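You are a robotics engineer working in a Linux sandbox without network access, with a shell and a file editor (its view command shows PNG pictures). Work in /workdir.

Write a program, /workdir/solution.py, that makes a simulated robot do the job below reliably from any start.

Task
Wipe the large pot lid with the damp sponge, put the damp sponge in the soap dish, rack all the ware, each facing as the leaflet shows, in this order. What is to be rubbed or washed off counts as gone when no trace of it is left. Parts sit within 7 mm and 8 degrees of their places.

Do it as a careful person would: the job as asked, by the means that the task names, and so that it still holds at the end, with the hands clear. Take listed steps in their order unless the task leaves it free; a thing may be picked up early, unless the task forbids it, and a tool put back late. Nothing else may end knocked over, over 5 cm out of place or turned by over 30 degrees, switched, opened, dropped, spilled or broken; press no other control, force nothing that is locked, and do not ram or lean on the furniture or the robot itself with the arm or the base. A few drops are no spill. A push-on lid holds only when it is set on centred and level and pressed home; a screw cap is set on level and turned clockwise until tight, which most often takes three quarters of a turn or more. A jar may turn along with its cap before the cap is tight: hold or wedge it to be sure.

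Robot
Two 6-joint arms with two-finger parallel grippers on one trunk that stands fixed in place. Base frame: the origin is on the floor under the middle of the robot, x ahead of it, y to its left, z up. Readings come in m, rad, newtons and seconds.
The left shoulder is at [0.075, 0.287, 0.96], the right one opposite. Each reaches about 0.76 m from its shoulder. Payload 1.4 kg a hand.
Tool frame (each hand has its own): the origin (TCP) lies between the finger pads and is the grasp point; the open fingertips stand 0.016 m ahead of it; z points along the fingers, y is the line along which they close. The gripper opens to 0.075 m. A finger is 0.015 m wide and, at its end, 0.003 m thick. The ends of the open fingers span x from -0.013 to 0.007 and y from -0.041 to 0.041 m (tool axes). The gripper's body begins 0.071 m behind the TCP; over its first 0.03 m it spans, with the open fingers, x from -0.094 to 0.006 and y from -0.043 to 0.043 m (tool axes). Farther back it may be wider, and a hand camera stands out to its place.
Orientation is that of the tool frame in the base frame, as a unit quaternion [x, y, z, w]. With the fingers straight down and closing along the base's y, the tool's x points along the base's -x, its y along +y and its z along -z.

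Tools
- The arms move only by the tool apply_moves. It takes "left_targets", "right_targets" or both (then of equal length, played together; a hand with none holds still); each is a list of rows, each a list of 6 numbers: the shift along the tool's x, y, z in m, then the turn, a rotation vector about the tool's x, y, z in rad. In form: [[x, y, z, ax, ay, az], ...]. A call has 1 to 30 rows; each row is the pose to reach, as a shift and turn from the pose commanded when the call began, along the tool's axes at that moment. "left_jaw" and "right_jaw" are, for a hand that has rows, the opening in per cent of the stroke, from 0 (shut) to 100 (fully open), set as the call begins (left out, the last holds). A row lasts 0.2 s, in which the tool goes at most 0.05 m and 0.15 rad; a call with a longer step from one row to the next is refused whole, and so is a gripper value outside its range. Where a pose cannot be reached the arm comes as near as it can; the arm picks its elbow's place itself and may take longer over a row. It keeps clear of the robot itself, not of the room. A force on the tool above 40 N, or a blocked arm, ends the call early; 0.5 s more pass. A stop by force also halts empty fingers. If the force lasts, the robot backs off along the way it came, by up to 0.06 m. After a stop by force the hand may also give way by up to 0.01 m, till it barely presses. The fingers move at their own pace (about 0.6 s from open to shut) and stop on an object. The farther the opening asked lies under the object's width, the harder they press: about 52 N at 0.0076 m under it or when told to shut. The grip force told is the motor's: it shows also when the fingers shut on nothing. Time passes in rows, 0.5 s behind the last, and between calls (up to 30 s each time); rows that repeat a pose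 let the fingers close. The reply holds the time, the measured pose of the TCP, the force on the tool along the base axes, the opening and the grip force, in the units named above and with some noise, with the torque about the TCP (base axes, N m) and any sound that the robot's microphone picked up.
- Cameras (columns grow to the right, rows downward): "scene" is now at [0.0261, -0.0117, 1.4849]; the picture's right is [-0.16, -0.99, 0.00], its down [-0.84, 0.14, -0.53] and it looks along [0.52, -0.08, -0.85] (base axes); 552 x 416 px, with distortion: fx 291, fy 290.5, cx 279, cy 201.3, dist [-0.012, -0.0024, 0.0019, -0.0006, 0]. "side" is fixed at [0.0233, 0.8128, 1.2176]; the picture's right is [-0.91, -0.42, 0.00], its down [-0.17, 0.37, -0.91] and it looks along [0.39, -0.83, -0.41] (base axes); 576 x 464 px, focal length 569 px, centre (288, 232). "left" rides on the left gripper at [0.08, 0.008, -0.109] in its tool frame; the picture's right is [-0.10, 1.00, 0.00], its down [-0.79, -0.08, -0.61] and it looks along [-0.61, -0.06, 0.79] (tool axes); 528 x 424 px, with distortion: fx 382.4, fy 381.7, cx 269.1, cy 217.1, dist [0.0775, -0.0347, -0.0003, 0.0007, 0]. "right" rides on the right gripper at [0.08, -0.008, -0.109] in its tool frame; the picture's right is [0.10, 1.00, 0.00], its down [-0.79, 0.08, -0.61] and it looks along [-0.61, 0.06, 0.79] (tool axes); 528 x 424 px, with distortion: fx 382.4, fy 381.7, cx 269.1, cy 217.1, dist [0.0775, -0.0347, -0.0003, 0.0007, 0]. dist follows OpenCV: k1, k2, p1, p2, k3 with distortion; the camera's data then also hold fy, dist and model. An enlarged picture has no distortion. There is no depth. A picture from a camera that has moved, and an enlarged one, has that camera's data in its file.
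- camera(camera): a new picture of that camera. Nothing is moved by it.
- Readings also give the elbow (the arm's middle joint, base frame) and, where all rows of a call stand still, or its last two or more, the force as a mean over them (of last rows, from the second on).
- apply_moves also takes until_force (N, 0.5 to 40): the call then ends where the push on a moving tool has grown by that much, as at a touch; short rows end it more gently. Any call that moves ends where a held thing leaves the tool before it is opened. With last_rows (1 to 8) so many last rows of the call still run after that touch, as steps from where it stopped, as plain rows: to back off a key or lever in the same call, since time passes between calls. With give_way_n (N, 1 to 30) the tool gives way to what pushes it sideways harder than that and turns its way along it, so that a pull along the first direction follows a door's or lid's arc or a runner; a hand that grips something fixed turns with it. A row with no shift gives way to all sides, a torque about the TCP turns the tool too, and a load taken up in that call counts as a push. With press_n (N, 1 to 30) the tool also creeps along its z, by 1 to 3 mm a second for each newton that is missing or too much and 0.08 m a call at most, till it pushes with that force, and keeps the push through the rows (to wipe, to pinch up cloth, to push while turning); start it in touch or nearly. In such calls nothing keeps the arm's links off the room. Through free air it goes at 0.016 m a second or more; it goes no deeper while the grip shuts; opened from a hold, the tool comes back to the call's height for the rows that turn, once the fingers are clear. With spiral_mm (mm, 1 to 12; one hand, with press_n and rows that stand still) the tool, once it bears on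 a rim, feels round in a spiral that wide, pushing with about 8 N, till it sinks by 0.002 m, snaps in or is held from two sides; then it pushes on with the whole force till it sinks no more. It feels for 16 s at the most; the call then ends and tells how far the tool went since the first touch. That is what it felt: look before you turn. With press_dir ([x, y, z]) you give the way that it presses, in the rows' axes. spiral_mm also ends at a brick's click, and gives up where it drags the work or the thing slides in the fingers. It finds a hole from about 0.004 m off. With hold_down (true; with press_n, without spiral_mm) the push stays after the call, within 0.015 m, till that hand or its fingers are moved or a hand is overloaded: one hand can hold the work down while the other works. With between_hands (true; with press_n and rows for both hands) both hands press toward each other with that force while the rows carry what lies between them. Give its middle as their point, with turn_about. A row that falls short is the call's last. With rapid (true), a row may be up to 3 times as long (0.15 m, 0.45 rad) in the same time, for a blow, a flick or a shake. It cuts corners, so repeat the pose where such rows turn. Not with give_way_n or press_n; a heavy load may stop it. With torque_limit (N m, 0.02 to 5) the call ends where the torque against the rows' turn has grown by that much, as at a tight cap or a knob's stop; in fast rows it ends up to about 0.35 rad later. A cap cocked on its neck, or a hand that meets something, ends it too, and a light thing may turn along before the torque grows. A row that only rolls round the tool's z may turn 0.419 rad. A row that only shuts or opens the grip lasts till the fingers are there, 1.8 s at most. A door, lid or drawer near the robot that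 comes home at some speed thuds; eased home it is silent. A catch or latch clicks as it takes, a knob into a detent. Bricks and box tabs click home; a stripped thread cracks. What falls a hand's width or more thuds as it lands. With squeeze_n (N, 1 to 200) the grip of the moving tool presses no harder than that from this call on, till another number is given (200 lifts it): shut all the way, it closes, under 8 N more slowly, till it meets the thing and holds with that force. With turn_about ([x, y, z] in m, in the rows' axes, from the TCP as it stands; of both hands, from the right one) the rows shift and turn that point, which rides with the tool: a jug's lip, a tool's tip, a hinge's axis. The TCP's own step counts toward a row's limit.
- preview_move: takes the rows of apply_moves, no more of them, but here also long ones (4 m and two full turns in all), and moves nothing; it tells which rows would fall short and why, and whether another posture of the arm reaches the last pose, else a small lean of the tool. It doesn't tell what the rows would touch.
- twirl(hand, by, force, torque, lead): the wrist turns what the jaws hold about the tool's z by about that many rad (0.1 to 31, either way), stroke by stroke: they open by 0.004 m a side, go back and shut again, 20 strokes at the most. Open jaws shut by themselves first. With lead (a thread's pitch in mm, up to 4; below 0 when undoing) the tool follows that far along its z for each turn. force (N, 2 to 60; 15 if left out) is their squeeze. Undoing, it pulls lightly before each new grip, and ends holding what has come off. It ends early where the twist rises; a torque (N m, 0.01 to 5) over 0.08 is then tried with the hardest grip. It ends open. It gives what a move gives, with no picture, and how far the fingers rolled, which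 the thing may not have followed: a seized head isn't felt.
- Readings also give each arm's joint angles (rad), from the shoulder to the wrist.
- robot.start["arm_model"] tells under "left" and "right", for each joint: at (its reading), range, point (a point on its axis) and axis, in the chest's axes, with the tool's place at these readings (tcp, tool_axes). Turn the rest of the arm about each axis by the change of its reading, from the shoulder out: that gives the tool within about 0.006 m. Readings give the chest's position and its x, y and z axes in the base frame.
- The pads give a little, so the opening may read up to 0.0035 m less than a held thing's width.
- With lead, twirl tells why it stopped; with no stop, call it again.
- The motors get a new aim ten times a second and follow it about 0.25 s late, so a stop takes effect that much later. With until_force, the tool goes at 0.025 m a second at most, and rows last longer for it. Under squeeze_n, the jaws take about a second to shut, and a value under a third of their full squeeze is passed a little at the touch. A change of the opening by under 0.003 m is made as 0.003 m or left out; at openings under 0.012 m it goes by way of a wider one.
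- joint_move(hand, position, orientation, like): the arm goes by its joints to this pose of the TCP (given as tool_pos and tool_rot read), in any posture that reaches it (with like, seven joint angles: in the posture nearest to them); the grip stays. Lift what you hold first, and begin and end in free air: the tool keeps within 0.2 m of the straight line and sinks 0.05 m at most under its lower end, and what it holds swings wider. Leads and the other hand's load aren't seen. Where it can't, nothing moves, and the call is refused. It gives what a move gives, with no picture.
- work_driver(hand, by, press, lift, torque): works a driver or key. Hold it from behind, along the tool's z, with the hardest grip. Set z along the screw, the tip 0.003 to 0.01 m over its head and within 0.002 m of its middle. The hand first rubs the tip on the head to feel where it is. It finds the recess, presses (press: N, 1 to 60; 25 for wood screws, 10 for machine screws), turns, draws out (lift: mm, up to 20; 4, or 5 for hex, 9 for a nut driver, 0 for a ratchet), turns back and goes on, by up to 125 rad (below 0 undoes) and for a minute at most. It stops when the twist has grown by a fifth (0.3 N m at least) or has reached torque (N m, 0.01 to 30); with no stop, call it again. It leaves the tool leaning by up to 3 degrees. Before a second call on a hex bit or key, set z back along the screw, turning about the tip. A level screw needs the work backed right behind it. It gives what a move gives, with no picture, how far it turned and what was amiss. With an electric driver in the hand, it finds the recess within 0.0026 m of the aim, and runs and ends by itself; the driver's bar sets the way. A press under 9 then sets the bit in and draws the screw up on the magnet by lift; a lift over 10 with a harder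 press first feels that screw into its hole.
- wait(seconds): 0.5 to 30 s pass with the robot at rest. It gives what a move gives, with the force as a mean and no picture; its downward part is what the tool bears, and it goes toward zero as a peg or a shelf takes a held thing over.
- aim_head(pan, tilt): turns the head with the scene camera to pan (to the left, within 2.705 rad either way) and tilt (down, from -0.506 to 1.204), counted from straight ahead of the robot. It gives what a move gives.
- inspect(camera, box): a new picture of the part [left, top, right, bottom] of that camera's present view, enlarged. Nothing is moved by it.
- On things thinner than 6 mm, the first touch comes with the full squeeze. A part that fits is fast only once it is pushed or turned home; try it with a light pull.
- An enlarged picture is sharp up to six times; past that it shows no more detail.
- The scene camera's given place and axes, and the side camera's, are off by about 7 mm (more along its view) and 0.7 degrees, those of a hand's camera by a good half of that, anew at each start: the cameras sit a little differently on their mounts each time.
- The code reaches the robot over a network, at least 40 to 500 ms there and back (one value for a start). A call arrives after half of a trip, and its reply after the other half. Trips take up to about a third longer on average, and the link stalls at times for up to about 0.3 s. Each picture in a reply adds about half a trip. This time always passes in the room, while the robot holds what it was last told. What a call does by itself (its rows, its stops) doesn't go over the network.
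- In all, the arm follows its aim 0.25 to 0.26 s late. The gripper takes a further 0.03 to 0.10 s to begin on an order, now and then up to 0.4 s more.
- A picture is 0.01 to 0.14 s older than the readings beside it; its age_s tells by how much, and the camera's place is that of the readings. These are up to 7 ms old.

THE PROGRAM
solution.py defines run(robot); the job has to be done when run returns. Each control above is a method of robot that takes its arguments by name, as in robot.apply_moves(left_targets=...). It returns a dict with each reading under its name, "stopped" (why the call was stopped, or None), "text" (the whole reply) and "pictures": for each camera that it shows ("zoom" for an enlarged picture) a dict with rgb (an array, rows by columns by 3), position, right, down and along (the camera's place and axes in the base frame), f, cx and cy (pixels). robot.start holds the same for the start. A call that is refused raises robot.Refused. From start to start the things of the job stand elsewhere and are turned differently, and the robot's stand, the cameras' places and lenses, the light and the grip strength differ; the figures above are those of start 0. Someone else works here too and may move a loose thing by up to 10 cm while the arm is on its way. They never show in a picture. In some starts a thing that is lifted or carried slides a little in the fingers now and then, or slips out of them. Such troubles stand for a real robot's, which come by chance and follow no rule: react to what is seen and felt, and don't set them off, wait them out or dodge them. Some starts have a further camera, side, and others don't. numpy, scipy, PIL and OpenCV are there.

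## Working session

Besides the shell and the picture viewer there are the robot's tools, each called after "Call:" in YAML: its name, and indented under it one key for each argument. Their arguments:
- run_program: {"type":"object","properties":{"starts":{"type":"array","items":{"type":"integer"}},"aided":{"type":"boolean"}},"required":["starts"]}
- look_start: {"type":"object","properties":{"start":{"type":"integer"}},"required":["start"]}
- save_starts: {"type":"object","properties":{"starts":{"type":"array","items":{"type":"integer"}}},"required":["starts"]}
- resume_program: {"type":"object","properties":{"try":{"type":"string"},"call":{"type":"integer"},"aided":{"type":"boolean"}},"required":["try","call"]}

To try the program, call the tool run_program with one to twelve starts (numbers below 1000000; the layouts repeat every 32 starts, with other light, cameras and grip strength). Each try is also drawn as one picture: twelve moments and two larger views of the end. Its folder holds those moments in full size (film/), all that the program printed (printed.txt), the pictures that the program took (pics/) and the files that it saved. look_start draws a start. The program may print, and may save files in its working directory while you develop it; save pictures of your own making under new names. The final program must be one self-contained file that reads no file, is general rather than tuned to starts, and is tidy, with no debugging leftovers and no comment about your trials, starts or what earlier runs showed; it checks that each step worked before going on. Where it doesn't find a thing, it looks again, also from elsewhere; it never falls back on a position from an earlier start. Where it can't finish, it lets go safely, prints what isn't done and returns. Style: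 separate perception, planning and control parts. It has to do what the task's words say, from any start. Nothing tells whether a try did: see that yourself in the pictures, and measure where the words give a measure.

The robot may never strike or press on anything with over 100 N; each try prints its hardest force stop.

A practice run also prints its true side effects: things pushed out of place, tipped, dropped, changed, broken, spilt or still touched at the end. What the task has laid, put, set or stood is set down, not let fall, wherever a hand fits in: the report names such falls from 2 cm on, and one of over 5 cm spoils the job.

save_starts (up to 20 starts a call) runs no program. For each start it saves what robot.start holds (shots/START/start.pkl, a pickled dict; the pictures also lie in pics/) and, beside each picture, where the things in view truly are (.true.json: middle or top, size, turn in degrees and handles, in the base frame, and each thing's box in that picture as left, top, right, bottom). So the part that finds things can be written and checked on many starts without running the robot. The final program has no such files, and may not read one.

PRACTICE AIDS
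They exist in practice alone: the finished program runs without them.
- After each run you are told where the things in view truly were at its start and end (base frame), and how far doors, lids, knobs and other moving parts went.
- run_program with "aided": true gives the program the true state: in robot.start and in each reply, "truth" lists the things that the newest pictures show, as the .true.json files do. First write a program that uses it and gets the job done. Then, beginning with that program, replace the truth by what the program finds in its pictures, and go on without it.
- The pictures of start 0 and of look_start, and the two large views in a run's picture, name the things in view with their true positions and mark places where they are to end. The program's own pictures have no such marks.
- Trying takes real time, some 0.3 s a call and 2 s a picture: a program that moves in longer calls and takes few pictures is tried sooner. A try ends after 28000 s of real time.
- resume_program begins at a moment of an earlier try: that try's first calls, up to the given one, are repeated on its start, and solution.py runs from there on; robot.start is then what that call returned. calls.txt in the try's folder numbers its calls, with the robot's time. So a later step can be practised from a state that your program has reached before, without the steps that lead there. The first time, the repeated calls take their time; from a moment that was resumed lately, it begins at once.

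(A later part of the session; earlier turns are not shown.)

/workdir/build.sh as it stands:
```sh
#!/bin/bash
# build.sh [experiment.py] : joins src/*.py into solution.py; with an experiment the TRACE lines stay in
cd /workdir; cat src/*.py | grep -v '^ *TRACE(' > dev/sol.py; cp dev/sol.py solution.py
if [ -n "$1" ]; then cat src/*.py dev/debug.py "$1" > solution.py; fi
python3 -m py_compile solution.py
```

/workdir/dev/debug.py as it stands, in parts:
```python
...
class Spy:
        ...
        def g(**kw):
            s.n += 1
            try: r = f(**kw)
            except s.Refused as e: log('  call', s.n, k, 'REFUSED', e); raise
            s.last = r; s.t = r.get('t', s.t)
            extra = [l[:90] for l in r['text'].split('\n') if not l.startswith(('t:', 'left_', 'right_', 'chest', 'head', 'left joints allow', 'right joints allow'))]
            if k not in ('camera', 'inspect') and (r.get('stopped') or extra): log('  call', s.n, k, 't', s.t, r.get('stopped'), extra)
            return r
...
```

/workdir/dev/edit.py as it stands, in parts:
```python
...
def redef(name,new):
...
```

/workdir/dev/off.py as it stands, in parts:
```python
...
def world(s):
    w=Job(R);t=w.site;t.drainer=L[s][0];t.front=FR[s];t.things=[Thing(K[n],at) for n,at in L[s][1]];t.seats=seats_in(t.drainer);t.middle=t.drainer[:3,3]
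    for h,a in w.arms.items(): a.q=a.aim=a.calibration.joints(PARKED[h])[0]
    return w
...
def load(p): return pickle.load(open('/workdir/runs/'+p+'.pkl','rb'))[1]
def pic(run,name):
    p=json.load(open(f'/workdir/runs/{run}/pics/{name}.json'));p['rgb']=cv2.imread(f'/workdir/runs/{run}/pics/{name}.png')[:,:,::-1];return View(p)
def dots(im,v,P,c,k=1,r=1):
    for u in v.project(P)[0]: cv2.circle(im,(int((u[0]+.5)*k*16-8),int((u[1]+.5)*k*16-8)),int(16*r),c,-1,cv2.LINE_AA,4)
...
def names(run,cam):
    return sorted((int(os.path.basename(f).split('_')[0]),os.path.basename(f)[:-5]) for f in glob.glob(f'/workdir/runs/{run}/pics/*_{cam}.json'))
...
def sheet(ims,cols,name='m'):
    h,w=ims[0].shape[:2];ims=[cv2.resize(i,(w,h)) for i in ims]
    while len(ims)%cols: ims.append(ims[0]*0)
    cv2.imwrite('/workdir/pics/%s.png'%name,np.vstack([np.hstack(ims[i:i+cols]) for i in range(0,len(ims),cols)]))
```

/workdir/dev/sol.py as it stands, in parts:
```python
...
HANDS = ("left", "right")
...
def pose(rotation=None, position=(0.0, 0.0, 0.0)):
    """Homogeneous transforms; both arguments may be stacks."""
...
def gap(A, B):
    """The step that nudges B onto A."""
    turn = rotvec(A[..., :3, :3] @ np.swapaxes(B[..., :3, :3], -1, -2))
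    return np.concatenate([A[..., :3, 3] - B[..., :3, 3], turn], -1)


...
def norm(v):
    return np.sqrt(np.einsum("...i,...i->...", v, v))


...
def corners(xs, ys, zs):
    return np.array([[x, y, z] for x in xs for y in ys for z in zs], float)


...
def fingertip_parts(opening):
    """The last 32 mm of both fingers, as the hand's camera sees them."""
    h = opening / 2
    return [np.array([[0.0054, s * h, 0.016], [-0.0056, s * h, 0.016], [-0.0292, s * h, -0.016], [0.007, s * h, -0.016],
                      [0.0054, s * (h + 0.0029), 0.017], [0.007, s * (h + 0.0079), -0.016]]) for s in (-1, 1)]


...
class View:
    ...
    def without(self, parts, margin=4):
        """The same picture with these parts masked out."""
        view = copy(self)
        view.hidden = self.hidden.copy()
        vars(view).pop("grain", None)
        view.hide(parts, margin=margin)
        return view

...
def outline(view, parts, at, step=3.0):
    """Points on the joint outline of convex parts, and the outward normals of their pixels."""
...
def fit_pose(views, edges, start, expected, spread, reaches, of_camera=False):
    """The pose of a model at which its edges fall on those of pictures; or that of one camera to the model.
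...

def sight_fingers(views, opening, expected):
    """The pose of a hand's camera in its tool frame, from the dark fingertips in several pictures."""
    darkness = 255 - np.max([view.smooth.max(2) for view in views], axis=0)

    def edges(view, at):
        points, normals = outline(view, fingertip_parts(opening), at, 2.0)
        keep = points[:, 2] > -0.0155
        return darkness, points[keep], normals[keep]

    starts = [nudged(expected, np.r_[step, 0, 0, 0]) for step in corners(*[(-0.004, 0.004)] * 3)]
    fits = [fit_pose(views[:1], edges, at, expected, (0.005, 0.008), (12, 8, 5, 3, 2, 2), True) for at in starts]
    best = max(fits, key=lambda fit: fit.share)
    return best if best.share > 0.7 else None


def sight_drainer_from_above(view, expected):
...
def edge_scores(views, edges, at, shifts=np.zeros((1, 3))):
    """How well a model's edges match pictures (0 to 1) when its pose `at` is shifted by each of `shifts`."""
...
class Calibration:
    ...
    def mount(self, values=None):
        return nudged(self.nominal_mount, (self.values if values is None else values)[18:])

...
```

```bash
cd /workdir && cat src/85_steps.py src/70_control.py
```

```text
# ======================================================================================
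# Control: taking things and putting them down
# ======================================================================================

LOOSE_GRIP = 5.0


class Handler(Workplace):
    """Takes things and sets them down, and checks each of these steps."""

    def look_closely(self, hand, thing, reach):
        """Update a lying thing's pose from the hand's camera, unless too little of it shows."""
        view = self.arms[hand].look()
        carried_ = {arm.held: Thing(arm.held.kind, arm.at @ arm.in_hand) for arm in self.arms.values() if arm.held}
        for other in (carried_.get(other, other) for other in self.site.things if other is not thing):
            if view.project(other.at[:3, 3])[1] < view.project(thing.at[:3, 3])[1]:
                view.hide(other.parts)
        if view.shows(thing.parts) > 0.1:
            at = sight_lying(view, thing, reach)
            if at is None:
                raise Trouble(f"the {thing.kind.name} is not where it was")
            thing.at = at

    def check_grip(self, hand):
        arm = self.arms[hand]
        least, most = HANDLING[arm.held.kind].widths
        if not least < arm.opening < most:
            name, arm.held = arm.held.kind.name, None
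            raise Trouble(f"the {name} is not in the fingers")
        if arm.held.kind is PLATE:
            arm.in_hand = plate_in_fingers(arm.in_hand, arm.opening)

    def shut_on(self, move):
        """Shut the fingers gently, then firmly; tells whether they have a good bite of the thing."""
        arm, handling = self.arms[move.hand], HANDLING[move.thing.kind]
        arm.settle()
        arm.grip(0.0, min(handling.squeeze, 15.0))
        TRACE("shut", arm, move.thing)
        if not max(handling.bite, handling.widths[0]) < arm.opening < handling.widths[1]:
            arm.grip(handling.jaw)
            return False
        arm.held, arm.in_hand = move.thing, inverse(move.hold)
        if move.thing.kind is not PLATE and handling.squeeze > 15.0:
            arm.grip(0.0, handling.squeeze)
        return True

    def grasp(self, move, depth=0.0):
        """Close in on a thing, looking at it twice on the way, and shut the fingers on it; failing that, a little deeper."""
        hand, thing, arm = move.hand, move.thing, self.arms[move.hand]
        self.go(hand, ways_to_take(thing.at @ move.grasp)[0], HANDLING[thing.kind].jaw)
        self.look_closely(hand, thing, 0.014)
        for deeper in (0.0, 0.002, 0.004):
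            arm.follow(ways_to_take(thing.at @ move.grasp)[2 if deeper else 1:3], 0.1)
            arm.settle(0.0015)
            self.look_closely(hand, thing, 0.014 if deeper else 0.008)
            entry, grasp = ways_to_take(thing.at @ move.grasp)[3:5]
            arm.follow([entry])
            arm.settle(0.002)
            if arm.feel(nudged(grasp, gap(grasp, entry) * (depth + deeper) / ENTRY_BACK)) > 0.013:
                break
            if self.shut_on(move):
                return
        raise Trouble(f"the fingers do not get round the {thing.kind.name}")

    def take(self, move):
        """Grasp and lift a thing.  A plate that does not line up with the fingers is put back and taken less deep."""
        arm, thing = self.arms[move.hand], move.thing
        for depth in (0.0, -0.0015, -0.003):
            if arm.held:
                arm.grip(0.0, LOOSE_GRIP)
                arm.feel(thing.at @ move.grasp)
                self.let_go(move.hand, *ways_to_take(thing.at @ move.grasp)[3:0:-1])
            self.site.mishaps.append(thing.at @ move.grasp)
            self.grasp(move, depth)
            self.site.mishaps.pop()
            arm.follow([ways_to_take(thing.at @ move.grasp)[-1]], 0.05)
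            arm.grip(0.0, HANDLING[thing.kind].squeeze)
            TRACE("lifted", arm, thing)
            self.check_grip(move.hand)
            if thing.kind is not PLATE or thing.astray or arm.opening < 0.003:
                return

    def way_to(self, hand, seat):
        (merit,), (way,) = ways_to_seat(self.planner(hand), seat, inverse(self.arms[hand].in_hand)[None])
        if merit == -np.inf:
            raise Trouble(f"there is no way to the place of the {seat.kind.name}")
        return way

    def take_aim(self, hand, seat, way):
        """The way to a seat, corrected by a look at the held thing and at what is to bear it."""
        arm, was_in_hand, moved = self.arms[hand], self.arms[hand].in_hand, np.eye(4)
        self.check_grip(hand)
        view = arm.look()
        if seat.kind is not SPONGE:
            views = [view, self.around((arm.at @ arm.in_hand)[:3, 3])]
            seen = sight_held([view.seen_from(arm.at) for view in views], seat.kind, arm.in_hand, arm.opening)
            arm.in_hand = arm.in_hand if seen is None else seen
        if seat.host:
            was = seat.host.at
            self.look_closely(hand, seat.host, 0.02)
            moved = seat.host.at @ inverse(was)
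            seat.at = moved @ seat.at
        if seat.racked:
            for thing in self.site.things:
                view.hide(Thing(thing.kind, arm.at @ arm.in_hand).parts if thing is arm.held else thing.parts, margin=6)
            fit = self.sight(hand, view, False)
            TRACE("sighted", arm, view, fit)
        return moved @ way @ was_in_hand @ inverse(arm.in_hand)

    def lower(self, hand, seat, way):
        """Go down a way by feel; tells whether the held thing got to its end.  For the last step a plate is held loosely."""
        arm = self.arms[hand]
        arm.follow(way[:2])
        arm.settle()
        for T in way[2:-2]:
            left = arm.feel(T, 10.0)
            TRACE("in", arm, arm.held, left)
            self.check_grip(hand)
            if left > 0.012:
                return False
        if seat.kind is PLATE:
            arm.grip(0.0, LOOSE_GRIP)
        left = arm.feel(way[-2], 10.0)
        TRACE("in", arm, arm.held, left)
        if seat.kind is not PLATE:
            self.check_grip(hand)
        return left < 0.012 and gap(arm.at, way[-2])[2] < 0.007 if seat.racked else left < (0.03 if seat.kind is PLATE else 0.012)

    def put(self, hand, seat):
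        arm, thing = self.arms[hand], self.arms[hand].held
        for _ in range(4):
            way = self.way_to(hand, seat)
            self.go(hand, way[0])
            TRACE("hover", arm, thing)
            way = self.take_aim(hand, seat, way)
            planner = self.planner(hand)
            if planner.ease(way).min() < -0.1 or planner.room(way, hand_points(arm.opening)).min() < -0.002:
                continue
            if self.lower(hand, seat, way):
                thing.at, thing.seat = (seat.rest, seat) if seat.racked else (way[-2] @ arm.in_hand, None)
                if thing.kind is PLATE and not seat.racked:
                    thing.at = seat.at
                thing.astray = toppled(thing.at)
                return self.let_go(hand, way[-1])
            self.site.mishaps.append(way[-2])
            arm.grip(0.0, HANDLING[thing.kind].squeeze)
            arm.follow([shift(0.0, 0.0, way[0][2, 3] - arm.at[2, 3]) @ arm.at], 0.04)
        raise Trouble(f"the {thing.kind.name} does not go into its place")

    def let_go(self, hand, *way_out):
        arm, thing = self.arms[hand], self.arms[hand].held
        arm.grip(max(HANDLING[thing.kind].release, arm.opening + 0.007))
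        arm.held = None
        arm.follow(way_out, 0.05)
        TRACE("out", arm, thing)

    def carry(self, move=None):
        if move is None:
            raise Trouble("a thing cannot be brought to its place")
        TRACE("move", move)
        self.park(*(hand for hand in HANDS if hand != move.hand))
        self.take(move)
        self.put(move.hand, move.seat)

    def set_down(self, hand):
        """Get rid of a held thing: on the nearest free spot, or else on whatever lies under it."""
        arm, thing = self.arms[hand], self.arms[hand].held
        thing.at = arm.at @ arm.in_hand
        planner, hold = self.planner(hand), inverse(arm.in_hand)[None]
        seats = (Seat(thing.kind, spot @ spin(Z, turn))
                 for spot in self.site.free_spots(thing, 0.03) for turn in ([0.0] if thing.kind.round else degrees(0, 150, 30)))
        try:
            self.put(hand, next(seat for seat in seats if ways_to_seat(planner, seat, hold)[0][0] > 0.5))
        except (Trouble, StopIteration):
            if arm.held:
                lowest = min(part[:, 2].min() for part in Thing(thing.kind, arm.at @ arm.in_hand).parts)
                arm.follow([shift(0.0, 0.0, -lowest) @ arm.at], 0.025, until_force=8.0)
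                self.let_go(hand, arm.at @ shift(0.0, 0.0, -0.05))

    def free_hands(self):
        """After trouble: empty both hands and get them clear of the things."""
        for hand in sorted(HANDS, key=lambda hand: not (self.arms[hand].held and self.arms[hand].held.kind is SPONGE)):
            arm = self.arms[hand]
            if arm.held and not HANDLING[arm.held.kind].widths[0] < arm.opening:
                arm.held = None
            if not arm.held:
                arm.grip(max(arm.jaw, arm.opening + 0.012))
            if arm.at[2, 3] < 0.2:
                back = arm.at if arm.held else arm.at @ shift(0.0, 0.0, -0.03)
                arm.follow([back, shift(0.0, 0.0, 0.04) @ back], 0.05)
            if arm.held:
                self.set_down(hand)
            self.park(hand)


# ======================================================================================
# Control: one arm
# ======================================================================================

class Arm:
    """One arm's readings and moves.  Poses are true poses of the tool in the world."""

    FRICTION = np.array([0.0005, 0.004, 0.0, 0.01, 0.007, 0.008])  # how far each joint trails its command

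    def __init__(self, robot, hand, base):
        self.robot, self.hand = robot, hand
        self.note(robot.start)
        mount = inverse(forward(hand, self.q)) @ View(robot.start["pictures"][hand]).told
        self.calibration = Calibration(hand, base, mount)
        self.aim, self.command, self.lead, self.trim = self.q, self.q, np.zeros(6), np.zeros(6)
        self.jaw, self.adrift = STROKE, False
        self.held, self.in_hand = None, None  # a thing, and its pose in the tool frame

    def note(self, reply):
        self.q = np.array(reply[f"{self.hand}_joint angles"])[JOINTS]
        self.opening, self.force = reply[f"{self.hand}_opening"], np.array(reply[f"{self.hand}_wrist_force"])
        self.stopped, self.fell_short = reply.get("stopped"), "out of reach" in reply.get("text", "")

    @property
    def at(self):
        return self.calibration.tool(self.q)

    @property
    def miss(self):
        return norm(gap(forward(self.hand, self.aim), forward(self.hand, self.q))[:3])

    def play(self, qs, jaw=None, **options):
        """Run through joint readings, a row for each, with the joints' friction made up for."""
        self.jaw = self.jaw if jaw is None else float(np.clip(jaw, 0.0, STROKE))
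        commands = [self.command]
        for q in qs:
            self.lead = np.clip(self.lead + 3 * (q - self.aim), -self.FRICTION, self.FRICTION)
            self.aim = q
            commands.append(q + self.lead + self.trim)
        for first in range(0, len(qs), 30):
            tools = forward(self.hand, commands[first:first + 31])
            relative = inverse(tools[0]) @ tools[1:]
            rows = np.c_[relative[:, :3, 3], rotvec(relative[:, :3, :3])].tolist()
            self.note(self.robot.apply_moves(**{f"{self.hand}_targets": rows, f"{self.hand}_jaw": 100 * self.jaw / STROKE}, **options))
            self.command, self.adrift = commands[first + len(rows)], self.adrift or self.fell_short
            if self.stopped:
                way = np.vstack([np.linspace(a, b, 30) for a, b in zip(commands[first:first + 30], commands[first + 1:])])
                self.command = way[norm(forward(self.hand, way)[:, :3, 3] - forward(self.hand, self.q)[:3, 3]).argmin()]
                self.aim, self.adrift = self.command - self.lead - self.trim, True
                return False
        return True

    def anchor(self):
        """After a stop the commanded pose is known only roughly; in free air, set it afresh."""
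        if self.adrift:
            T = forward(self.hand, self.q)
            try:
                self.note(self.robot.joint_move(hand=self.hand, position=T[:3, 3].tolist(), like=np.insert(self.q, 2, 0.0).tolist(),
                                                orientation=Rotation.from_matrix(T[:3, :3]).as_quat().tolist()))
            except self.robot.Refused:
                return
            self.aim = self.command = backward(self.hand, T)[0]
            self.lead, self.trim, self.adrift = np.zeros(6), np.zeros(6), False

    def settle(self, tolerance=0.001, tries=4):
        """Correct the command until the tool is at its aim."""
        for _ in range(tries):
            miss = gap(forward(self.hand, self.aim), forward(self.hand, self.q))
            if norm(miss[:3]) < tolerance and norm(miss[3:]) < 10 * tolerance:
                return
            short = np.clip(self.aim - self.q, -0.05, 0.05)
            self.trim = self.trim + 0.7 * short
            self.lead = np.clip(self.lead + [0.0, 0.5, 0.0, 1.0, 1.0, 1.0] * short, -self.FRICTION, self.FRICTION)
            self.play([self.aim])

    def follow(self, poses, speed=0.06, jaw=None, **options):
        """Move on straight lines through poses, at about this speed (m/s); tells whether it got there."""
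        last, qs = self.calibration.tool(self.aim), []
        for T in poses:
            step = gap(T, last)
            count = int(np.ceil(max(norm(step[:3]), 0.2 * norm(step[3:]), 1e-4) / (0.2 * speed)))
            qs += list(self.calibration.joints(between(last, T, count))[0])
            last = T
        return self.play(subdivided(self.hand, [self.aim] + qs, 0.035, 0.11), jaw, **options)

    def feel(self, T, force=8.0):
        """Move to a pose unless something is in the way; gives the distance that is left."""
        left = norm(gap(T, self.at)[:3])
        for _ in range(3):
            before, arrived = left, self.follow([T], 0.025, until_force=force)
            left = norm(gap(T, self.at)[:3])
            if arrived or left < 0.005 or left > before - 0.004:
                break
        return left

    def drag(self, T):
        """Pull something along until the tool is at a pose; the aim runs ahead as far as the soft arm trails it."""
        along = gap(T, self.at)[:3] / norm(gap(T, self.at)[:3])
        for ahead in np.arange(0.0, 0.04, 0.004):
            if gap(T, self.at)[:3] @ along < 0.002 or not self.follow([pose(None, ahead * along) @ T], 0.025, until_force=20.0):
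                return

    def travel(self, way, jaw=None):
        """Go along a planned way, slowly at both ends."""
        qs = subdivided(self.hand, np.vstack([self.aim, way[1:]]), 0.033, 0.11)
        ends = np.vstack([self.aim, qs])
        rows = np.vstack([(ends[0] + ends[1]) / 2, qs[:-1], (ends[-2] + ends[-1]) / 2, qs[-1], qs[-1]])
        if not self.play(rows, jaw) or self.miss > 0.035:
            raise Trouble(f"the {self.hand} arm was stopped on its way")

    def grip(self, opening, squeeze=None):
        self.play([self.aim], opening, **({} if squeeze is None else {"squeeze_n": squeeze}))

    def look(self):
        """A picture from the hand's camera, with the hand masked out."""
        view = View(self.robot.camera(camera=self.hand)["pictures"][self.hand])
        view.hide(hand_parts(self.opening), self.calibration.mount(), 4 if self.calibration.mount_fit else 12)
        view.at = self.at @ self.calibration.mount()
        return view
```

```bash
cd /workdir && cut -c1-150 runs/040_start39/log.txt | head -90
```

```text
survey seated 14  d001 drainer [-0.1 -0. ] -1.9 t 7 c20 w27 p5
   at soap dish [381.7  22.6   0. ] -89
   at cutlery cup [ 556.9 -574.9   -0. ] 0
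   at sponge [405.5 158.4   0. ] 82
   at bowl [ 502.5 -434.7   -0. ] -2
   at bowl [ 402.9 -397.5   -0. ] 0
   at large lid [426.7 381.8   0. ] 138
   at tumbler [ 377.1 -100.6   -0. ] -3
   at bowl [ 493.2 -286.6   -0. ] 0
   at tumbler [ 370.8 -268.1   -0. ] 4
   at tumbler [ 390.3 -179.1   -0. ] 2
   at small lid [756.6 352.6   0. ] -1
   at plate [549.9 560.6  -0. ] 0
   at plate [ 665.9 -328.     0. ] 0
   at plate [ 733.6 -539.9    0. ] -1
TROUBLE the right camera does not make out the drainer t 187 c78 w146 p21 get_ready>calibrate
survey seated 14  d003 drainer [-0.1 -0. ] -1.9 t 200 c101 w171 p25
survey seated 14  d004 drainer [-0.  0.] -1.9 t 200 c119 w189 p30
TROUBLE the right camera does not make out the drainer t 332 c158 w277 p39 get_ready>calibrate
survey seated 14  d006 drainer [-0.  0.] -1.9 t 344 c180 w303 p45
survey seated 14  d007 drainer [-0.1  0. ] -1.9 t 344 c198 w330 p51
TROUBLE the right camera does not make out the drainer t 472 c237 w408 p60 get_ready>calibrate
survey seated 14  d009 drainer [-0.1  0. ] -1.9 t 483 c259 w427 p64
END ['putting the sponge in the soap dish', 'racking a large lid', 'racking a small lid', 'racking a plate', 'racking a plate', 'racking a plate', 'ra
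```

```bash
cd /workdir && ./build.sh && ls runs/040_start39/pics | grep -E "right.png" | head -20 | tr '\n' ' '; cat > dev/t43.py <<'P'
from off import *
run=sys.argv[1];hand=sys.argv[2]
ns=[n for k,n in names(run,hand)][:18]
vs=[pic(run,n) for n in ns]
sheet([v.rgb[:,:,::-1] for v in vs[:9]],3)
P
cd dev && python3 t43.py 040_start39 right; grep -n "class Calibration" -A70 ../src/40_kinematics.py; grep -n "def looking_pose" -B32 -A16 ../src/65_strategy.py
```

```text
000_right.png 052_right.png 055_right.png 059_right.png 062_right.png 066_right.png 068_right.png 072_right.png 075_right.png 077_right.png 080_right.png 082_right.png 085_right.png 087_right.png 091_right.png 093_right.png 097_right.png 099_right.png 102_right.png 144_right.png 63:class Calibration:
64-    """Where an arm truly is for given joint readings, learnt from what its camera sights.
65-
66-    Unknowns: the pose of the arm's foot, joint offsets, joint sag and the camera's mount.
67-    """
68-
69-    SPREAD = np.r_[[0.01] * 3, [0.02] * 3, [0.03] * 6, 1e-6, 0.001, 0.002, 0.006, 0.02, 1e-6, [0.005] * 3, [0.008] * 3]
70-    USUAL = np.r_[np.zeros(12), 0.0, 0.0005, 0.001, 0.006, 0.02, 0.0, np.zeros(6)]
71-    PLAY = np.diag([0.0008] * 3 + [0.003] * 3) ** 2
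72-
73-    def __init__(self, hand, base, mount):
74-        self.hand, self.base, self.nominal_mount = hand, base, mount
75-        self.values = self.USUAL.copy()
76-        self.sightings, self.mount_fit = [], None
77-
78-    def foot(self, values=None):
79-        """The transform from the base frame to the world, as this arm stands in it."""
80-        values = self.values if values is None else values
81-        root = pose(None, arm_root(self.hand))
82-        return self.base @ nudged(root, values[:6]) @ inverse(root)
83-
84-    def mount(self, values=None):
85-        return nudged(self.nominal_mount, (self.values if values is None else values)[18:])
86-
87-    def true_joints(self, q, values=None):
88-        values = self.values if values is None else values
89-        return q + values[6:12] + values[12:18] * gravity_loads(q)
90-
91-    def tool(self, q, values=None):
92-        """The tool's pose in the world for joint readings."""
93-        return self.foot(values) @ forward(self.hand, self.true_joints(np.asarray(q, float), values))
94-
95-    def joints(self, T):
96-        """Joint readings for tool poses in the world, and the reach to spare (m)."""
97-        true, spare = backward(self.hand, inverse(self.foot()) @ T)
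98-        q = 2 * true - self.true_joints(true)
99-        return q + true - self.true_joints(q), spare
100-
101-    def add(self, q, fit, drainer):
102-        """Learn from the camera's pose as fitted in the drainer's frame."""
103-        turn = np.kron(np.eye(2), drainer[:3, :3])
104-        covariance = turn @ np.linalg.inv(fit.information + np.eye(6)) @ turn.T + self.PLAY
105-        self.sightings.append((q, drainer @ fit.at, np.linalg.cholesky(np.linalg.inv(covariance)).T))
106-        self.solve()
107-
108-    def residuals(self, values):
109-        """Weighted misses: six for each sighting, then those of the mount and of the usual values."""
110-        out = []
111-        if self.sightings:
112-            q, seen, weights = (np.array(column) for column in zip(*self.sightings))
113-            out.append((weights @ gap(self.tool(q, values) @ self.mount(values), seen)[..., None]).ravel())
114-        if self.mount_fit:
115-            covariance = np.linalg.inv(self.mount_fit.information + np.eye(6)) + np.diag([0.0003] * 3 + [0.001] * 3) ** 2
116-            out.append(np.linalg.cholesky(np.linalg.inv(covariance)).T @ gap(self.mount(values), self.mount_fit.at))
117-        return np.concatenate(out + [(values - self.USUAL) / self.SPREAD])
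118-
119-    def solve(self):
120-        """Least squares in which sightings that disagree with the rest count less."""
121-        count = 6 * len(self.sightings)
122-        for round_ in range(4):
123-            now = self.residuals(self.values)
124-            slopes = np.array([self.residuals(self.values + step) - now for step in np.diag(self.SPREAD * 1e-3)]).T * 1e3
125-            trust = np.ones(len(now))
126-            if round_:
127-                trust[:count] = np.repeat(1 / np.maximum(norm(now[:count].reshape(-1, 6)) / 4, 1), 6)
128-            self.values = self.values - np.linalg.lstsq(slopes * trust[:, None], now * trust, rcond=None)[0] * self.SPREAD
```

View /workdir/pics/m.png

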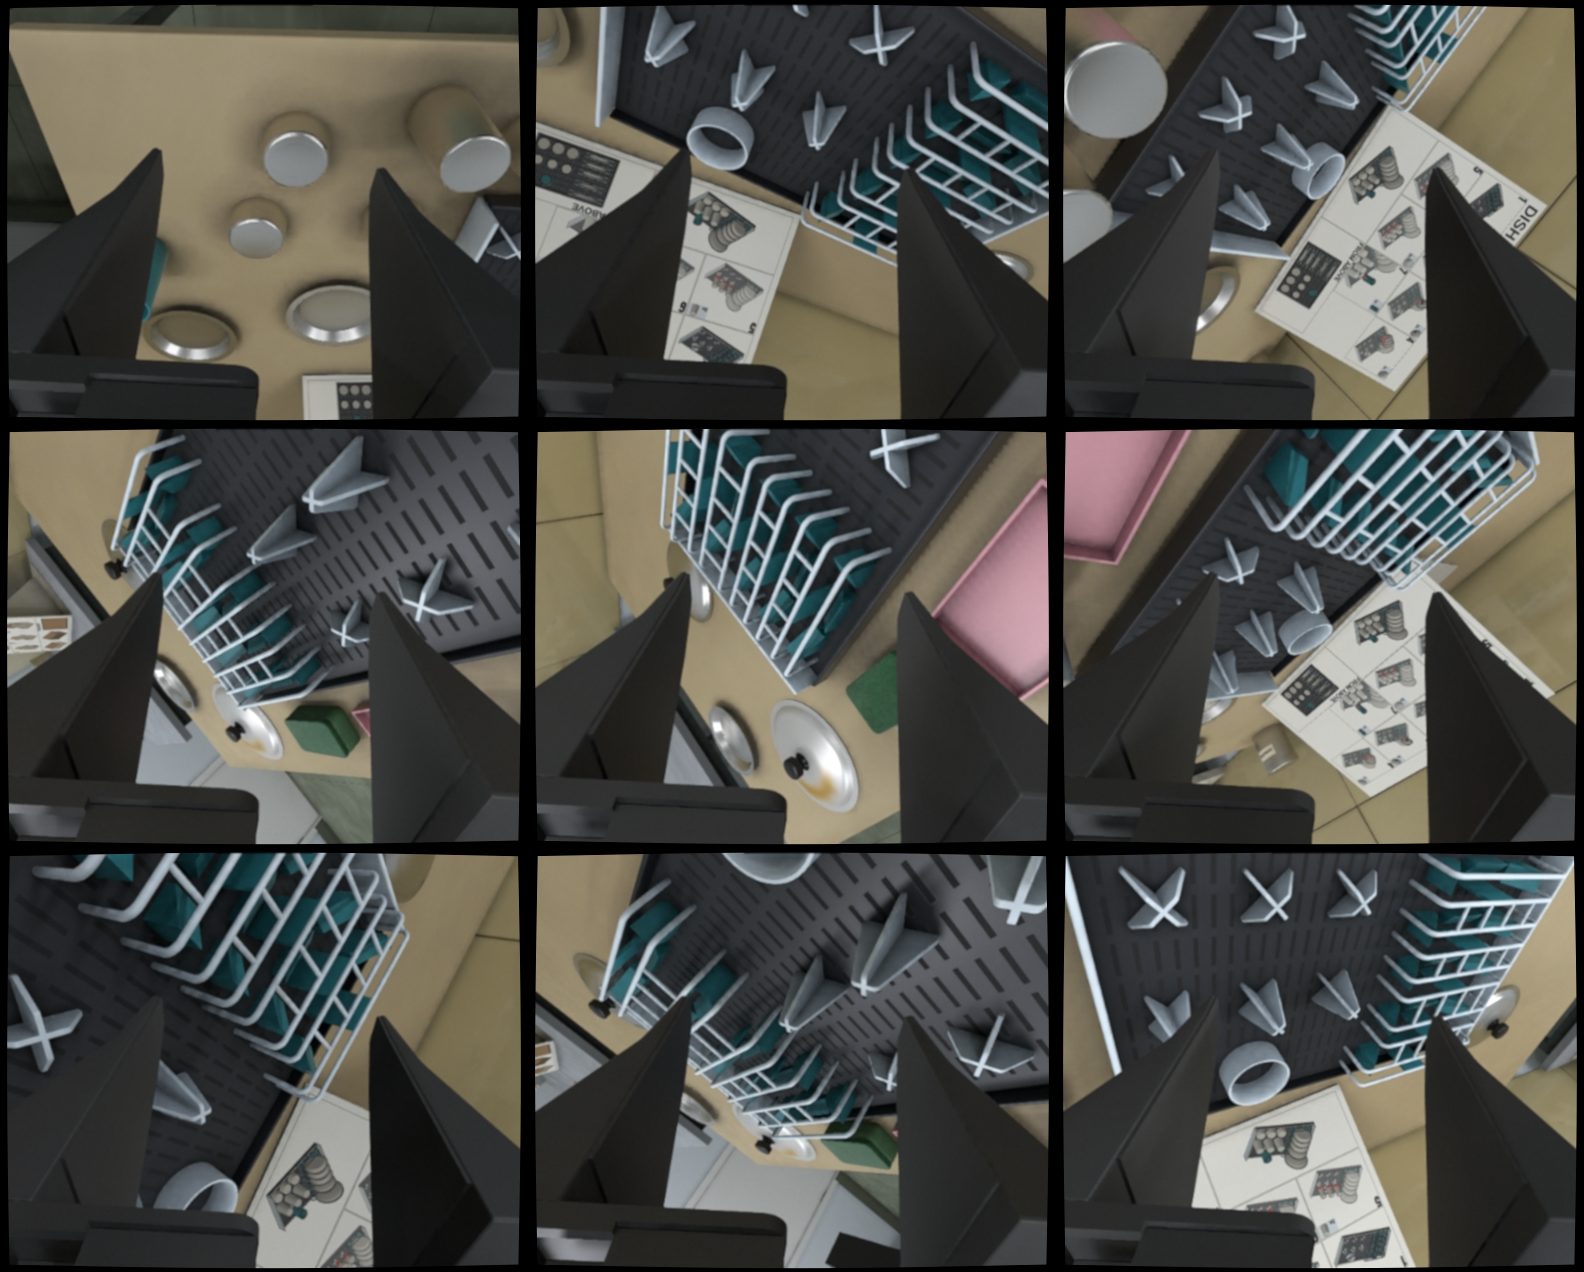

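```bash
cd /workdir/dev && export OMP_NUM_THREADS=1 && cat > t43.py <<'P'
from off import *
import sol
run=sys.argv[1];hand=sys.argv[2]
ns=[n for k,n in names(run,hand)][1:18]
w=world(7);arm=w.arms[hand]
vs=[pic(run,n) for n in ns]
fp=sol.fit_pose;got=[]
def spy(*a,**k):
    f=fp(*a,**k);got.append(f);return f
sol.fit_pose=spy
ims=[]
for n in (4,5,6,8,12,17):
    got.clear();f=sight_fingers(vs[:n],0.075,arm.calibration.nominal_mount);b=max(got,key=lambda f:f.share)
    print(n,f is not None,np.array([g.share for g in got]),gap(b.at,arm.calibration.nominal_mount)*1000)
    d=np.max([v.smooth.max(2) for v in vs[:n]],axis=0);im=cv2.cvtColor(d.astype(np.uint8),cv2.COLOR_GRAY2BGR)
    p,_=outline(vs[0],fingertip_parts(0.075),b.at,2.0);v=copy(vs[0]);v.at=b.at;dots(im,v,p[p[:,2]>-0.0155],(0,0,255),1,0.6);ims.append(cv2.resize(im[100:280,80:460],None,fx=2,fy=2))
sheet(ims,2)
P
python3 t43.py 040_start39 right; grep -n "def fingertip_parts" -A14 ../src/10_models.py
```

```text
4 False [0.54 0.51 0.52 0.54 0.41 0.34 0.57 0.35] [-1.12  4.29 -8.14 -4.05 -1.24  4.37]
5 False [0.56 0.54 0.52 0.51 0.41 0.33 0.54 0.42] [-0.56 -5.72 -8.16  4.09 -3.63 -3.14]
6 False [0.56 0.54 0.51 0.52 0.41 0.33 0.51 0.52] [-0.53 -5.73 -8.25  3.99 -3.73 -2.98]
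8 False [0.54 0.56 0.53 0.51 0.44 0.35 0.53 0.35] [-3.5  -3.78 -3.21  6.49 -3.32 -5.76]
12 False [0.56 0.57 0.53 0.49 0.37 0.36 0.49 0.35] [-3.49 -3.75 -3.06  5.88 -3.36 -4.8 ]
17 False [0.54 0.62 0.51 0.52 0.47 0.33 0.48 0.34] [-3.47 -3.8  -3.46  7.37 -3.26 -6.6 ]
216:def fingertip_parts(opening):
217-    """The last 32 mm of both fingers, as the hand's camera sees them."""
218-    h = opening / 2
219-    return [np.array([[0.0054, s * h, 0.016], [-0.0056, s * h, 0.016], [-0.0292, s * h, -0.016], [0.007, s * h, -0.016],
220-                      [0.0054, s * (h + 0.0029), 0.017], [0.007, s * (h + 0.0079), -0.016]]) for s in (-1, 1)]
221-
222-
223-def hand_parts(opening):
224-    """Convex pieces of the fingers and the palm."""
225-    parts = [corners((-0.096, 0.006), (-0.043, 0.043), (-0.058, -0.09))]
226-    for s in (-1, 1):
227-        slabs = [corners((x, 0.007), (s * opening / 2, s * (opening / 2 + t)), (z,)) for z, x, t in FINGER_SECTIONS]
228-        parts += [np.vstack(slabs[:4]), np.vstack(slabs[3:])]
229-    return parts
230-
```

View /workdir/pics/m.png

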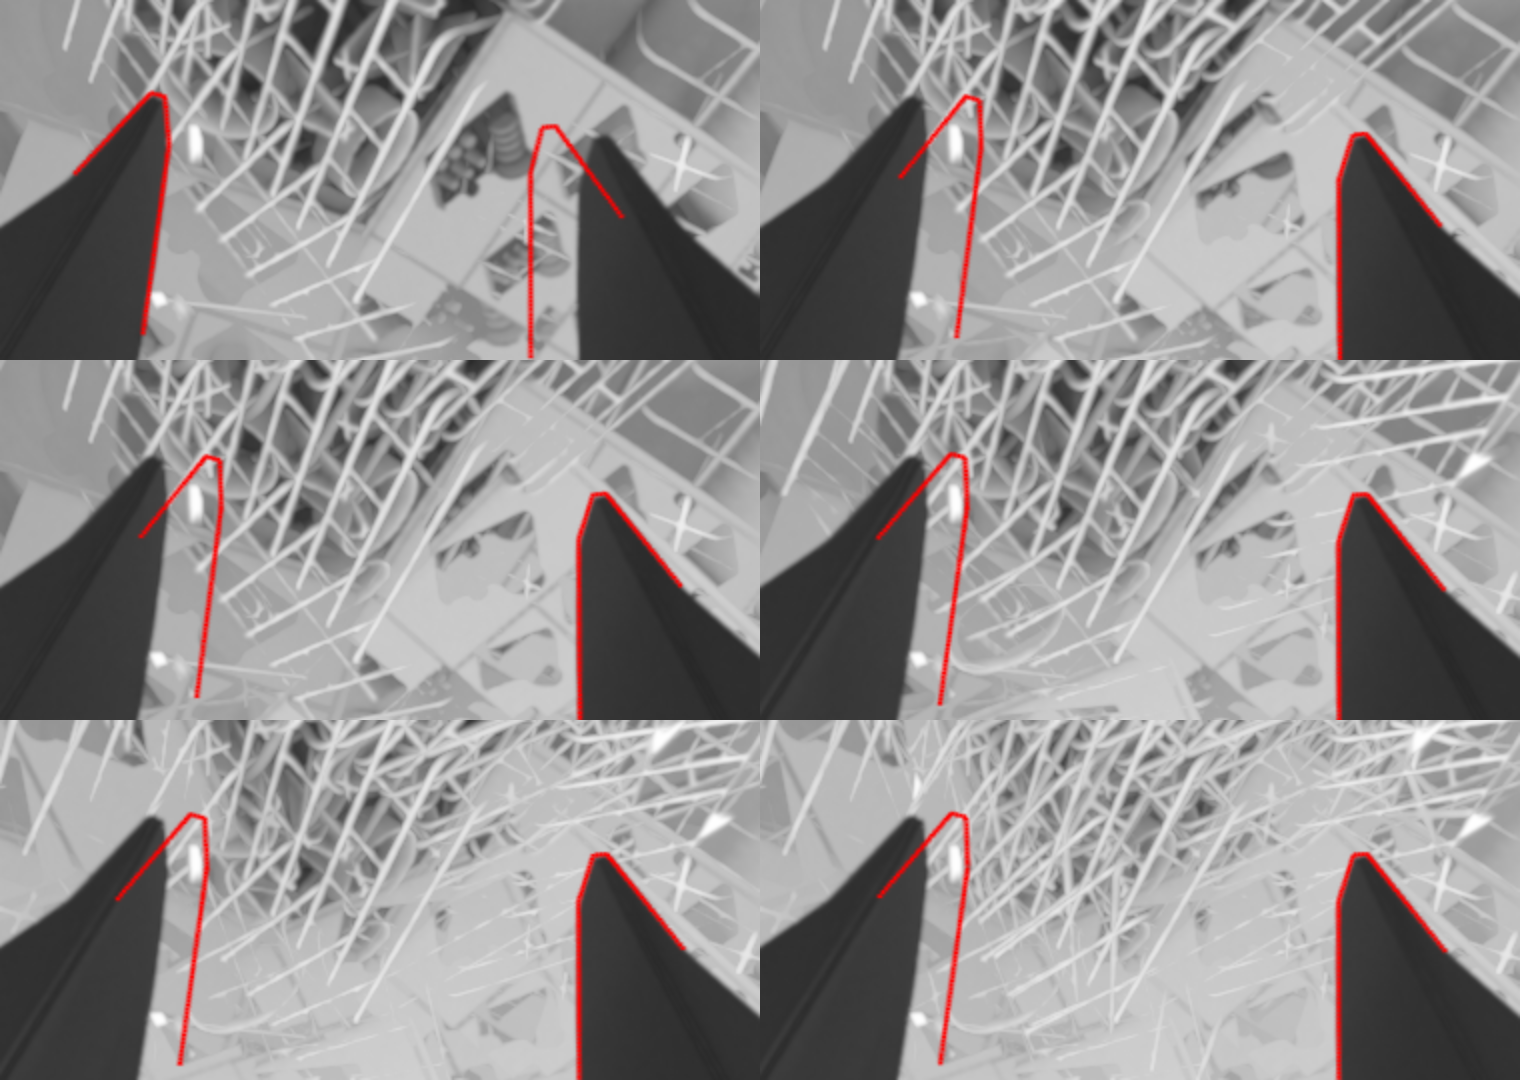

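```bash
cd /workdir/dev && export OMP_NUM_THREADS=1 && cat > t44.py <<'P'
from off import *
R_=[]
for d in sorted(glob.glob('/workdir/runs/039_*')+glob.glob('/workdir/runs/040_*')):
    cs=sorted(glob.glob(d+'/c*.pkl'),key=lambda f:int(os.path.basename(f)[1:-4]))
    if not cs: continue
    try: w=pickle.load(open(cs[-1],'rb'))[1]
    except Exception as e: print(d,e);continue
    for h,a in w.arms.items():
        c=a.calibration;g=gap(c.mount(),c.nominal_mount);R=c.nominal_mount[:3,:3]
        R_.append(np.r_[g[:3]@R,g[3:]@R]*1000)
R_=np.array(R_);print(R_.mean(0),R_.std(0),abs(R_).max(0));print(np.sort(R_[:,2]))
P
python3 t44.py; sed -n 1,60p ../src/00_geometry.py
```

```text
[-0.82 -1.14  1.73  0.39 -0.97 -0.4 ] [2.02 2.96 4.32 4.89 3.57 2.87] [ 5.17  9.2  10.08 11.19  7.1   7.01]
[-6.59 -5.44 -3.78 -3.08 -2.61 -2.34 -2.06 -2.   -1.83 -1.3  -1.22 -1.13 -0.58 -0.58 -0.51 -0.46  0.17  1.03  1.05  1.63  1.88  1.9   2.63  3.56  4.83  5.07  5.16  5.73  6.69  6.7   6.92  7.24  7.64
  8.01  9.95 10.08]
"""Wipe the large pot lid, put the sponge in the soap dish and load the dish drainer.

Parts: geometry, models of the things, perception, kinematics and calibration,
planning, control, and the job itself.  The world frame is the robot's base frame
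as the scene camera sees it, lowered so that the table top is z = 0.
"""
from copy import copy
from dataclasses import dataclass, replace
from functools import cache, cached_property, reduce

import cv2
import numpy as np
from scipy.spatial.transform import Rotation

# ======================================================================================
# Geometry
# ======================================================================================

X, Y, Z = np.eye(3)
HANDS = ("left", "right")


class Trouble(Exception):
    """A step did not work out as planned."""


def pose(rotation=None, position=(0.0, 0.0, 0.0)):
    """Homogeneous transforms; both arguments may be stacks."""
    rotation = np.eye(3) if rotation is None else np.asarray(rotation, float)
    position = np.asarray(position, float)
    out = np.zeros(np.broadcast_shapes(rotation.shape[:-2], position.shape[:-1]) + (4, 4))
    out[..., :3, :3], out[..., :3, 3], out[..., 3, 3] = rotation, position, 1.0
    return out


def shift(x, y, z):
    return pose(None, np.stack(np.broadcast_arrays(x, y, z), -1))


def matrix(rotvec):
    rotvec = np.asarray(rotvec, float)
    return Rotation.from_rotvec(rotvec.reshape(-1, 3)).as_matrix().reshape(rotvec.shape + (3,))


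def rotvec(rotation):
    return Rotation.from_matrix(rotation.reshape(-1, 3, 3)).as_rotvec().reshape(rotation.shape[:-1])


def spin(axis, angle):
    return pose(matrix(np.multiply.outer(angle, axis)))


def inverse(T):
    back = np.swapaxes(T[..., :3, :3], -1, -2)
    return pose(back, -(back @ T[..., :3, 3:])[..., 0])


def carried(T, points):
    """The points (n, 3) moved by each of the transforms."""
    return np.asarray(points) @ np.swapaxes(T[..., :3, :3], -1, -2) + T[..., None, :3, 3]
```

```bash
cd /workdir/dev && export OMP_NUM_THREADS=1 && cat edit.py && python3 - <<'P'
from edit import *
redef('sight_fingers','''def sight_fingers(views, opening, expected):
    """The pose of a hand's camera in its tool frame, from the dark fingertips in several pictures."""
    def edges(view, at):
        points, normals = outline(view, fingertip_parts(opening), at, 2.0)
        keep = points[:, 2] > -0.0155
        return 255 - view.smooth.max(2), points[keep], normals[keep]

    brightest = views[0].without([])
    brightest.smooth, brightest.hidden[:], brightest.at = np.max([view.smooth for view in views], axis=0), 0, expected
    steps = np.arange(-0.016, 0.016, 0.0006)
    shifts = corners(steps, steps, np.arange(-0.027, 0.027, 0.0015)) @ expected[:3, :3].T
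    start = pose(None, -shifts[edge_scores([brightest], edges, np.eye(4), shifts).argmax()]) @ expected
    fit = fit_pose([brightest], edges, start, expected, (0.005, 0.008), (5, 3, 2, 2, 2), True)
    return fit if fit.share > 0.7 else None
''')
P
cd .. && ./build.sh && cd dev && cat > t43.py <<'P'
from off import *
w=world(7)
for d in sorted(glob.glob('/workdir/runs/039_*')+glob.glob('/workdir/runs/040_*')):
  run=os.path.basename(d)
  cs=sorted(glob.glob(d+'/c*.pkl'),key=lambda f:int(os.path.basename(f)[1:-4]))
  o=pickle.load(open(cs[0],'rb'))[1] if cs else None
  for hand in HANDS:
    ns=[n for k,n in names(run,hand)][1:5];arm=w.arms[hand]
    if len(ns)<4: continue
    vs=[pic(run,n) for n in ns];t=time.time()
    f=sight_fingers(vs,0.075,arm.calibration.nominal_mount)
    print(run,hand,f and round(f.share,2),f and gap(f.at,arm.calibration.nominal_mount)*1000, o and f and norm(gap(f.at,o.arms[hand].calibration.mount_fit.at)[:3]).round(4),'%.1f'%(time.time()-t))
P
python3 t43.py
```

```text
import re,glob
def sub(old,new,count=1):
    hits=[f for f in sorted(glob.glob('/workdir/src/*.py')) if old in open(f).read()]
    assert len(hits)==1,(len(hits),old[:70])
    s=open(hits[0]).read(); assert s.count(old)==count,(s.count(old),old[:70]); open(hits[0],'w').write(s.replace(old,new))
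def redef(name,new):
    "replace a whole top-level function or a method"
    for f in sorted(glob.glob('/workdir/src/*.py')):
        s=open(f).read(); m=re.search(r'^( *)def '+name+r'\(.*?(?=\n\n+(?! {0,99}\n)(?!\1 )|\Z)',s,re.S|re.M)
        if m:
            tail=m.group(0)[len(m.group(0).rstrip('\n')):]
            open(f,'w').write(s[:m.start()]+new.strip('\n')+tail+s[m.end():]); return
    raise KeyError(name)
039_start33 left 0.98 [-2.85 -4.13 -0.04 -0.8  -5.51  3.35] 0.0002 1.1
039_start33 right 0.98 [ 2.93  0.88  0.78 -1.37 -1.19 -0.08] 0.0001 0.9
039_start38 left 0.96 [ 0.8  -0.91 -0.32 -2.24 -1.64  2.82] 0.0003 0.9
039_start38 right 0.97 [-4.8   0.31  1.41  3.84 -2.   -3.47] 0.0003 1.0
039_start44 left 0.92 [-2.59 -2.51  6.77 -0.93 -3.74  2.26] 0.0001 0.9
039_start44 right 0.97 [ 1.5   0.92  0.48 -1.25 -0.32 -0.18] 0.0001 0.9
039_start47 left 0.98 [-3.83 -2.14  5.43  0.77 -4.59  1.47] 0.0002 0.9
039_start47 right 0.98 [-1.62 -1.82  7.11 -0.1  -4.09  2.25] 0.0003 0.9
039_start48 left 0.87 [-2.79 -2.65  9.02 -2.81 -3.75  3.19] 0.0002 1.0
039_start48 right 0.97 [ 0.92 -2.71  7.93  2.01 -0.23  1.76] 0.0003 0.9
039_start49 left 0.97 [-1.67  1.09  4.41  0.68 -3.88 -0.16] 0.0002 0.9
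039_start49 right 0.99 [ 0.64 -0.36  1.93  4.42 -1.47 -4.  ] 0.0002 1.0
039_start53 left 0.99 [ 2.97  0.55 -1.18 -1.22 -1.6   1.93] 0.0003 0.9
039_start53 right 0.99 [-3.65 -2.65  0.69 -1.69 -3.    3.21] 0.0002 0.9
039_start54 left 1.0 [ 4.67 -2.65  1.59 -1.09 -2.15  1.77] 0.0002 1.0
039_start54 right 0.98 [ 6.19 -1.63  1.09 -1.95  0.02  3.64] 0.0002 0.9
039_start55 left 0.98 [ 3.85  2.3  -0.44 -1.48 -1.51  1.7 ] 0.0 0.9
039_start55 right 0.99 [ 5.27 -0.48 -4.19  1.72 -0.09 -1.4 ] 0.0003 1.0
039_start58 left 0.94 [-1.73 -1.67  7.45  1.24  0.17 -0.6 ] 0.0001 0.9
039_start58 right 0.94 [ 1.15 -0.67 -2.4  -1.38 -1.37  0.92] 0.0004 0.9
039_start61 left 0.97 [ 6.58 -3.5   4.82  5.77 -0.11 -3.69] 0.0002 1.0
039_start61 right 0.98 [-1.95  2.96  5.59 -1.12 -3.28  1.8 ] 0.0003 0.9
039_start62 left 0.96 [-0.45  3.27  0.68  1.24 -2.37 -1.46] 0.0002 0.9
039_start62 right 0.99 [-1.48 -0.7   8.43  2.31 -0.93 -1.75] 0.0003 1.0
040_start34 left 0.95 [ 1.53 -0.51 -2.5   1.49 -1.67 -2.34] 0.0003 0.9
040_start34 right 0.99 [ 3.84 -1.16 -3.23  2.27 -1.31 -2.73] 0.0004 0.9
040_start36 left 0.91 [-3.45  0.74  5.42  1.26 -3.5  -0.07] 0.0001 1.0
040_start36 right 0.93 [ 1.61  0.2  -0.09  5.7  -1.89 -5.24] 0.0002 0.9
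040_start39 left 1.0 [-6.11 -3.75  3.75  0.34 -5.07  2.62] None 0.9
040_start39 right 0.97 [-9.59  0.53  9.17  1.28 -2.55  0.94] None 1.0
040_start41 left 0.99 [ 1.15 -1.89 -0.82  1.33 -1.98 -0.83] 0.0004 0.9
040_start41 right 0.97 [ 0.94 -2.54 -2.6  -2.38 -3.28  2.75] 0.0003 1.0
040_start44 left 0.93 [-2.62 -2.44  6.83 -0.81 -3.48  2.75] None 0.9
040_start44 right 0.97 [ 1.51  0.92  0.49 -1.31 -0.39 -0.08] None 0.7
040_start48 left 0.91 [-2.76 -2.64  9.11 -2.37 -4.22  3.06] 0.0002 0.7
040_start48 right 0.96 [ 0.87 -2.66  7.98  2.05 -0.01  2.04] 0.0003 0.6
040_start51 left 0.99 [ 3.61 -0.19  1.52 -2.86 -0.85  0.21] 0.0001 0.6
040_start51 right 0.98 [ 1.24 -2.17  0.91  3.26 -2.9  -1.41] 0.0002 0.6
040_start53 left 0.98 [ 2.97  0.61 -1.17 -0.93 -1.64  2.18] 0.0002 0.9
040_start53 right 0.99 [-3.65 -2.61  0.7  -1.21 -2.95  3.15] 0.0002 0.8
```

```bash
cd /workdir && for s in 48 34 41 51 53; do echo == $s; grep -vE "^ +(at|fit|sighted|hover|in|out|shut|lifted|call) |SAVED" runs/040_start$s/log.txt | grep -B7 -m1 CRASH | cut -c1-140; done
```

```text
== 48
survey seated 14  d124 drainer [-24.9   4.7] 2.7 t 1432 c1087 w1543 p225
MOVE left small lid [667.  233.6   0. ] to [733.   27.5  89. ] merit 1.38 lean 35 t 1432 c1087 w1546 p228
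   sighted
survey seated 14  d129 drainer [-25.    4.7] 2.7 t 1490 c1134 w1614 p231
MOVE left plate [665.2 429.8  -0. ] to [654.1  23.8  88.7] merit 2.10 lean 63 t 1490 c1134 w1614 p231
   sighted
survey seated 14  d134 drainer [-25.    4.7] 2.7 t 1548 c1180 w1688 p236
CRASH
== 34
  STRAY cutlery cup 0.74  [ 710.6 -262.5   27.2] [99.1 13.1  3.4] t 1435 c912 w1490 p297
survey seated 14  d114 drainer [-0.2  0. ] 1.1 t 1435 c912 w1490 p297
MOVE left plate [562.1 540.5  -0. ] to [606.4 118.5  88.7] merit 2.06 lean 63 t 1435 c912 w1493 p301
   sighted
   sighted
  STRAY cutlery cup 0.79  [561.7  36.5  92.4] [-4.2 99.9  2.3] t 1568 c995 w1701 p340
survey seated 14  d124 drainer [-4.4  2.6] 2.3 t 1568 c995 w1701 p340
CRASH
== 41
   sighted
survey seated 14  d027 drainer [-0.  0.] -0.6 t 432 c312 w491 p49
MOVE left plate [644.3 466.3  -0. ] to [556.4  34.2  88.7] merit 2.24 lean 63 t 432 c312 w492 p49
   sighted
   sighted
   sighted
survey seated 14  d035 drainer [-0. -0.] -0.6 t 520 c381 w597 p54
CRASH
== 51
survey seated 14  d013 drainer [0.  0.1] -0.2 t 291 c181 w340 p28
MOVE left small lid [643.2 302.1   0. ] to [605.9  53.4  89. ] merit 2.22 lean 39 t 291 c181 w340 p28
   sighted
survey seated 14  d018 drainer [0.  0.1] -0.2 t 356 c226 w410 p33
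MOVE left plate [573.9 511.3  -0. ] to [527.   53.7  88.7] merit 2.24 lean 63 t 356 c226 w410 p33
   sighted
survey seated 14  d023 drainer [0.  0.1] -0.2 t 418 c269 w483 p38
CRASH
== 53
survey seated 14  d023 drainer [-37.3   3.2] 3.6 t 418 c264 w442 p62
MOVE left small lid [618.  396.4   0. ] to [730.5 138.   89. ] merit 2.20 lean 39 t 418 c264 w443 p62
   sighted
survey seated 14  d028 drainer [-37.4   3.2] 3.6 t 471 c299 w498 p67
MOVE left plate [578.2 574.9  -0. ] to [601.5 129.9  88.7] merit 2.12 lean 63 t 471 c299 w502 p71
   sighted
survey seated 14  d033 drainer [-37.4   3.2] 3.6 t 530 c336 w559 p75
CRASH
```

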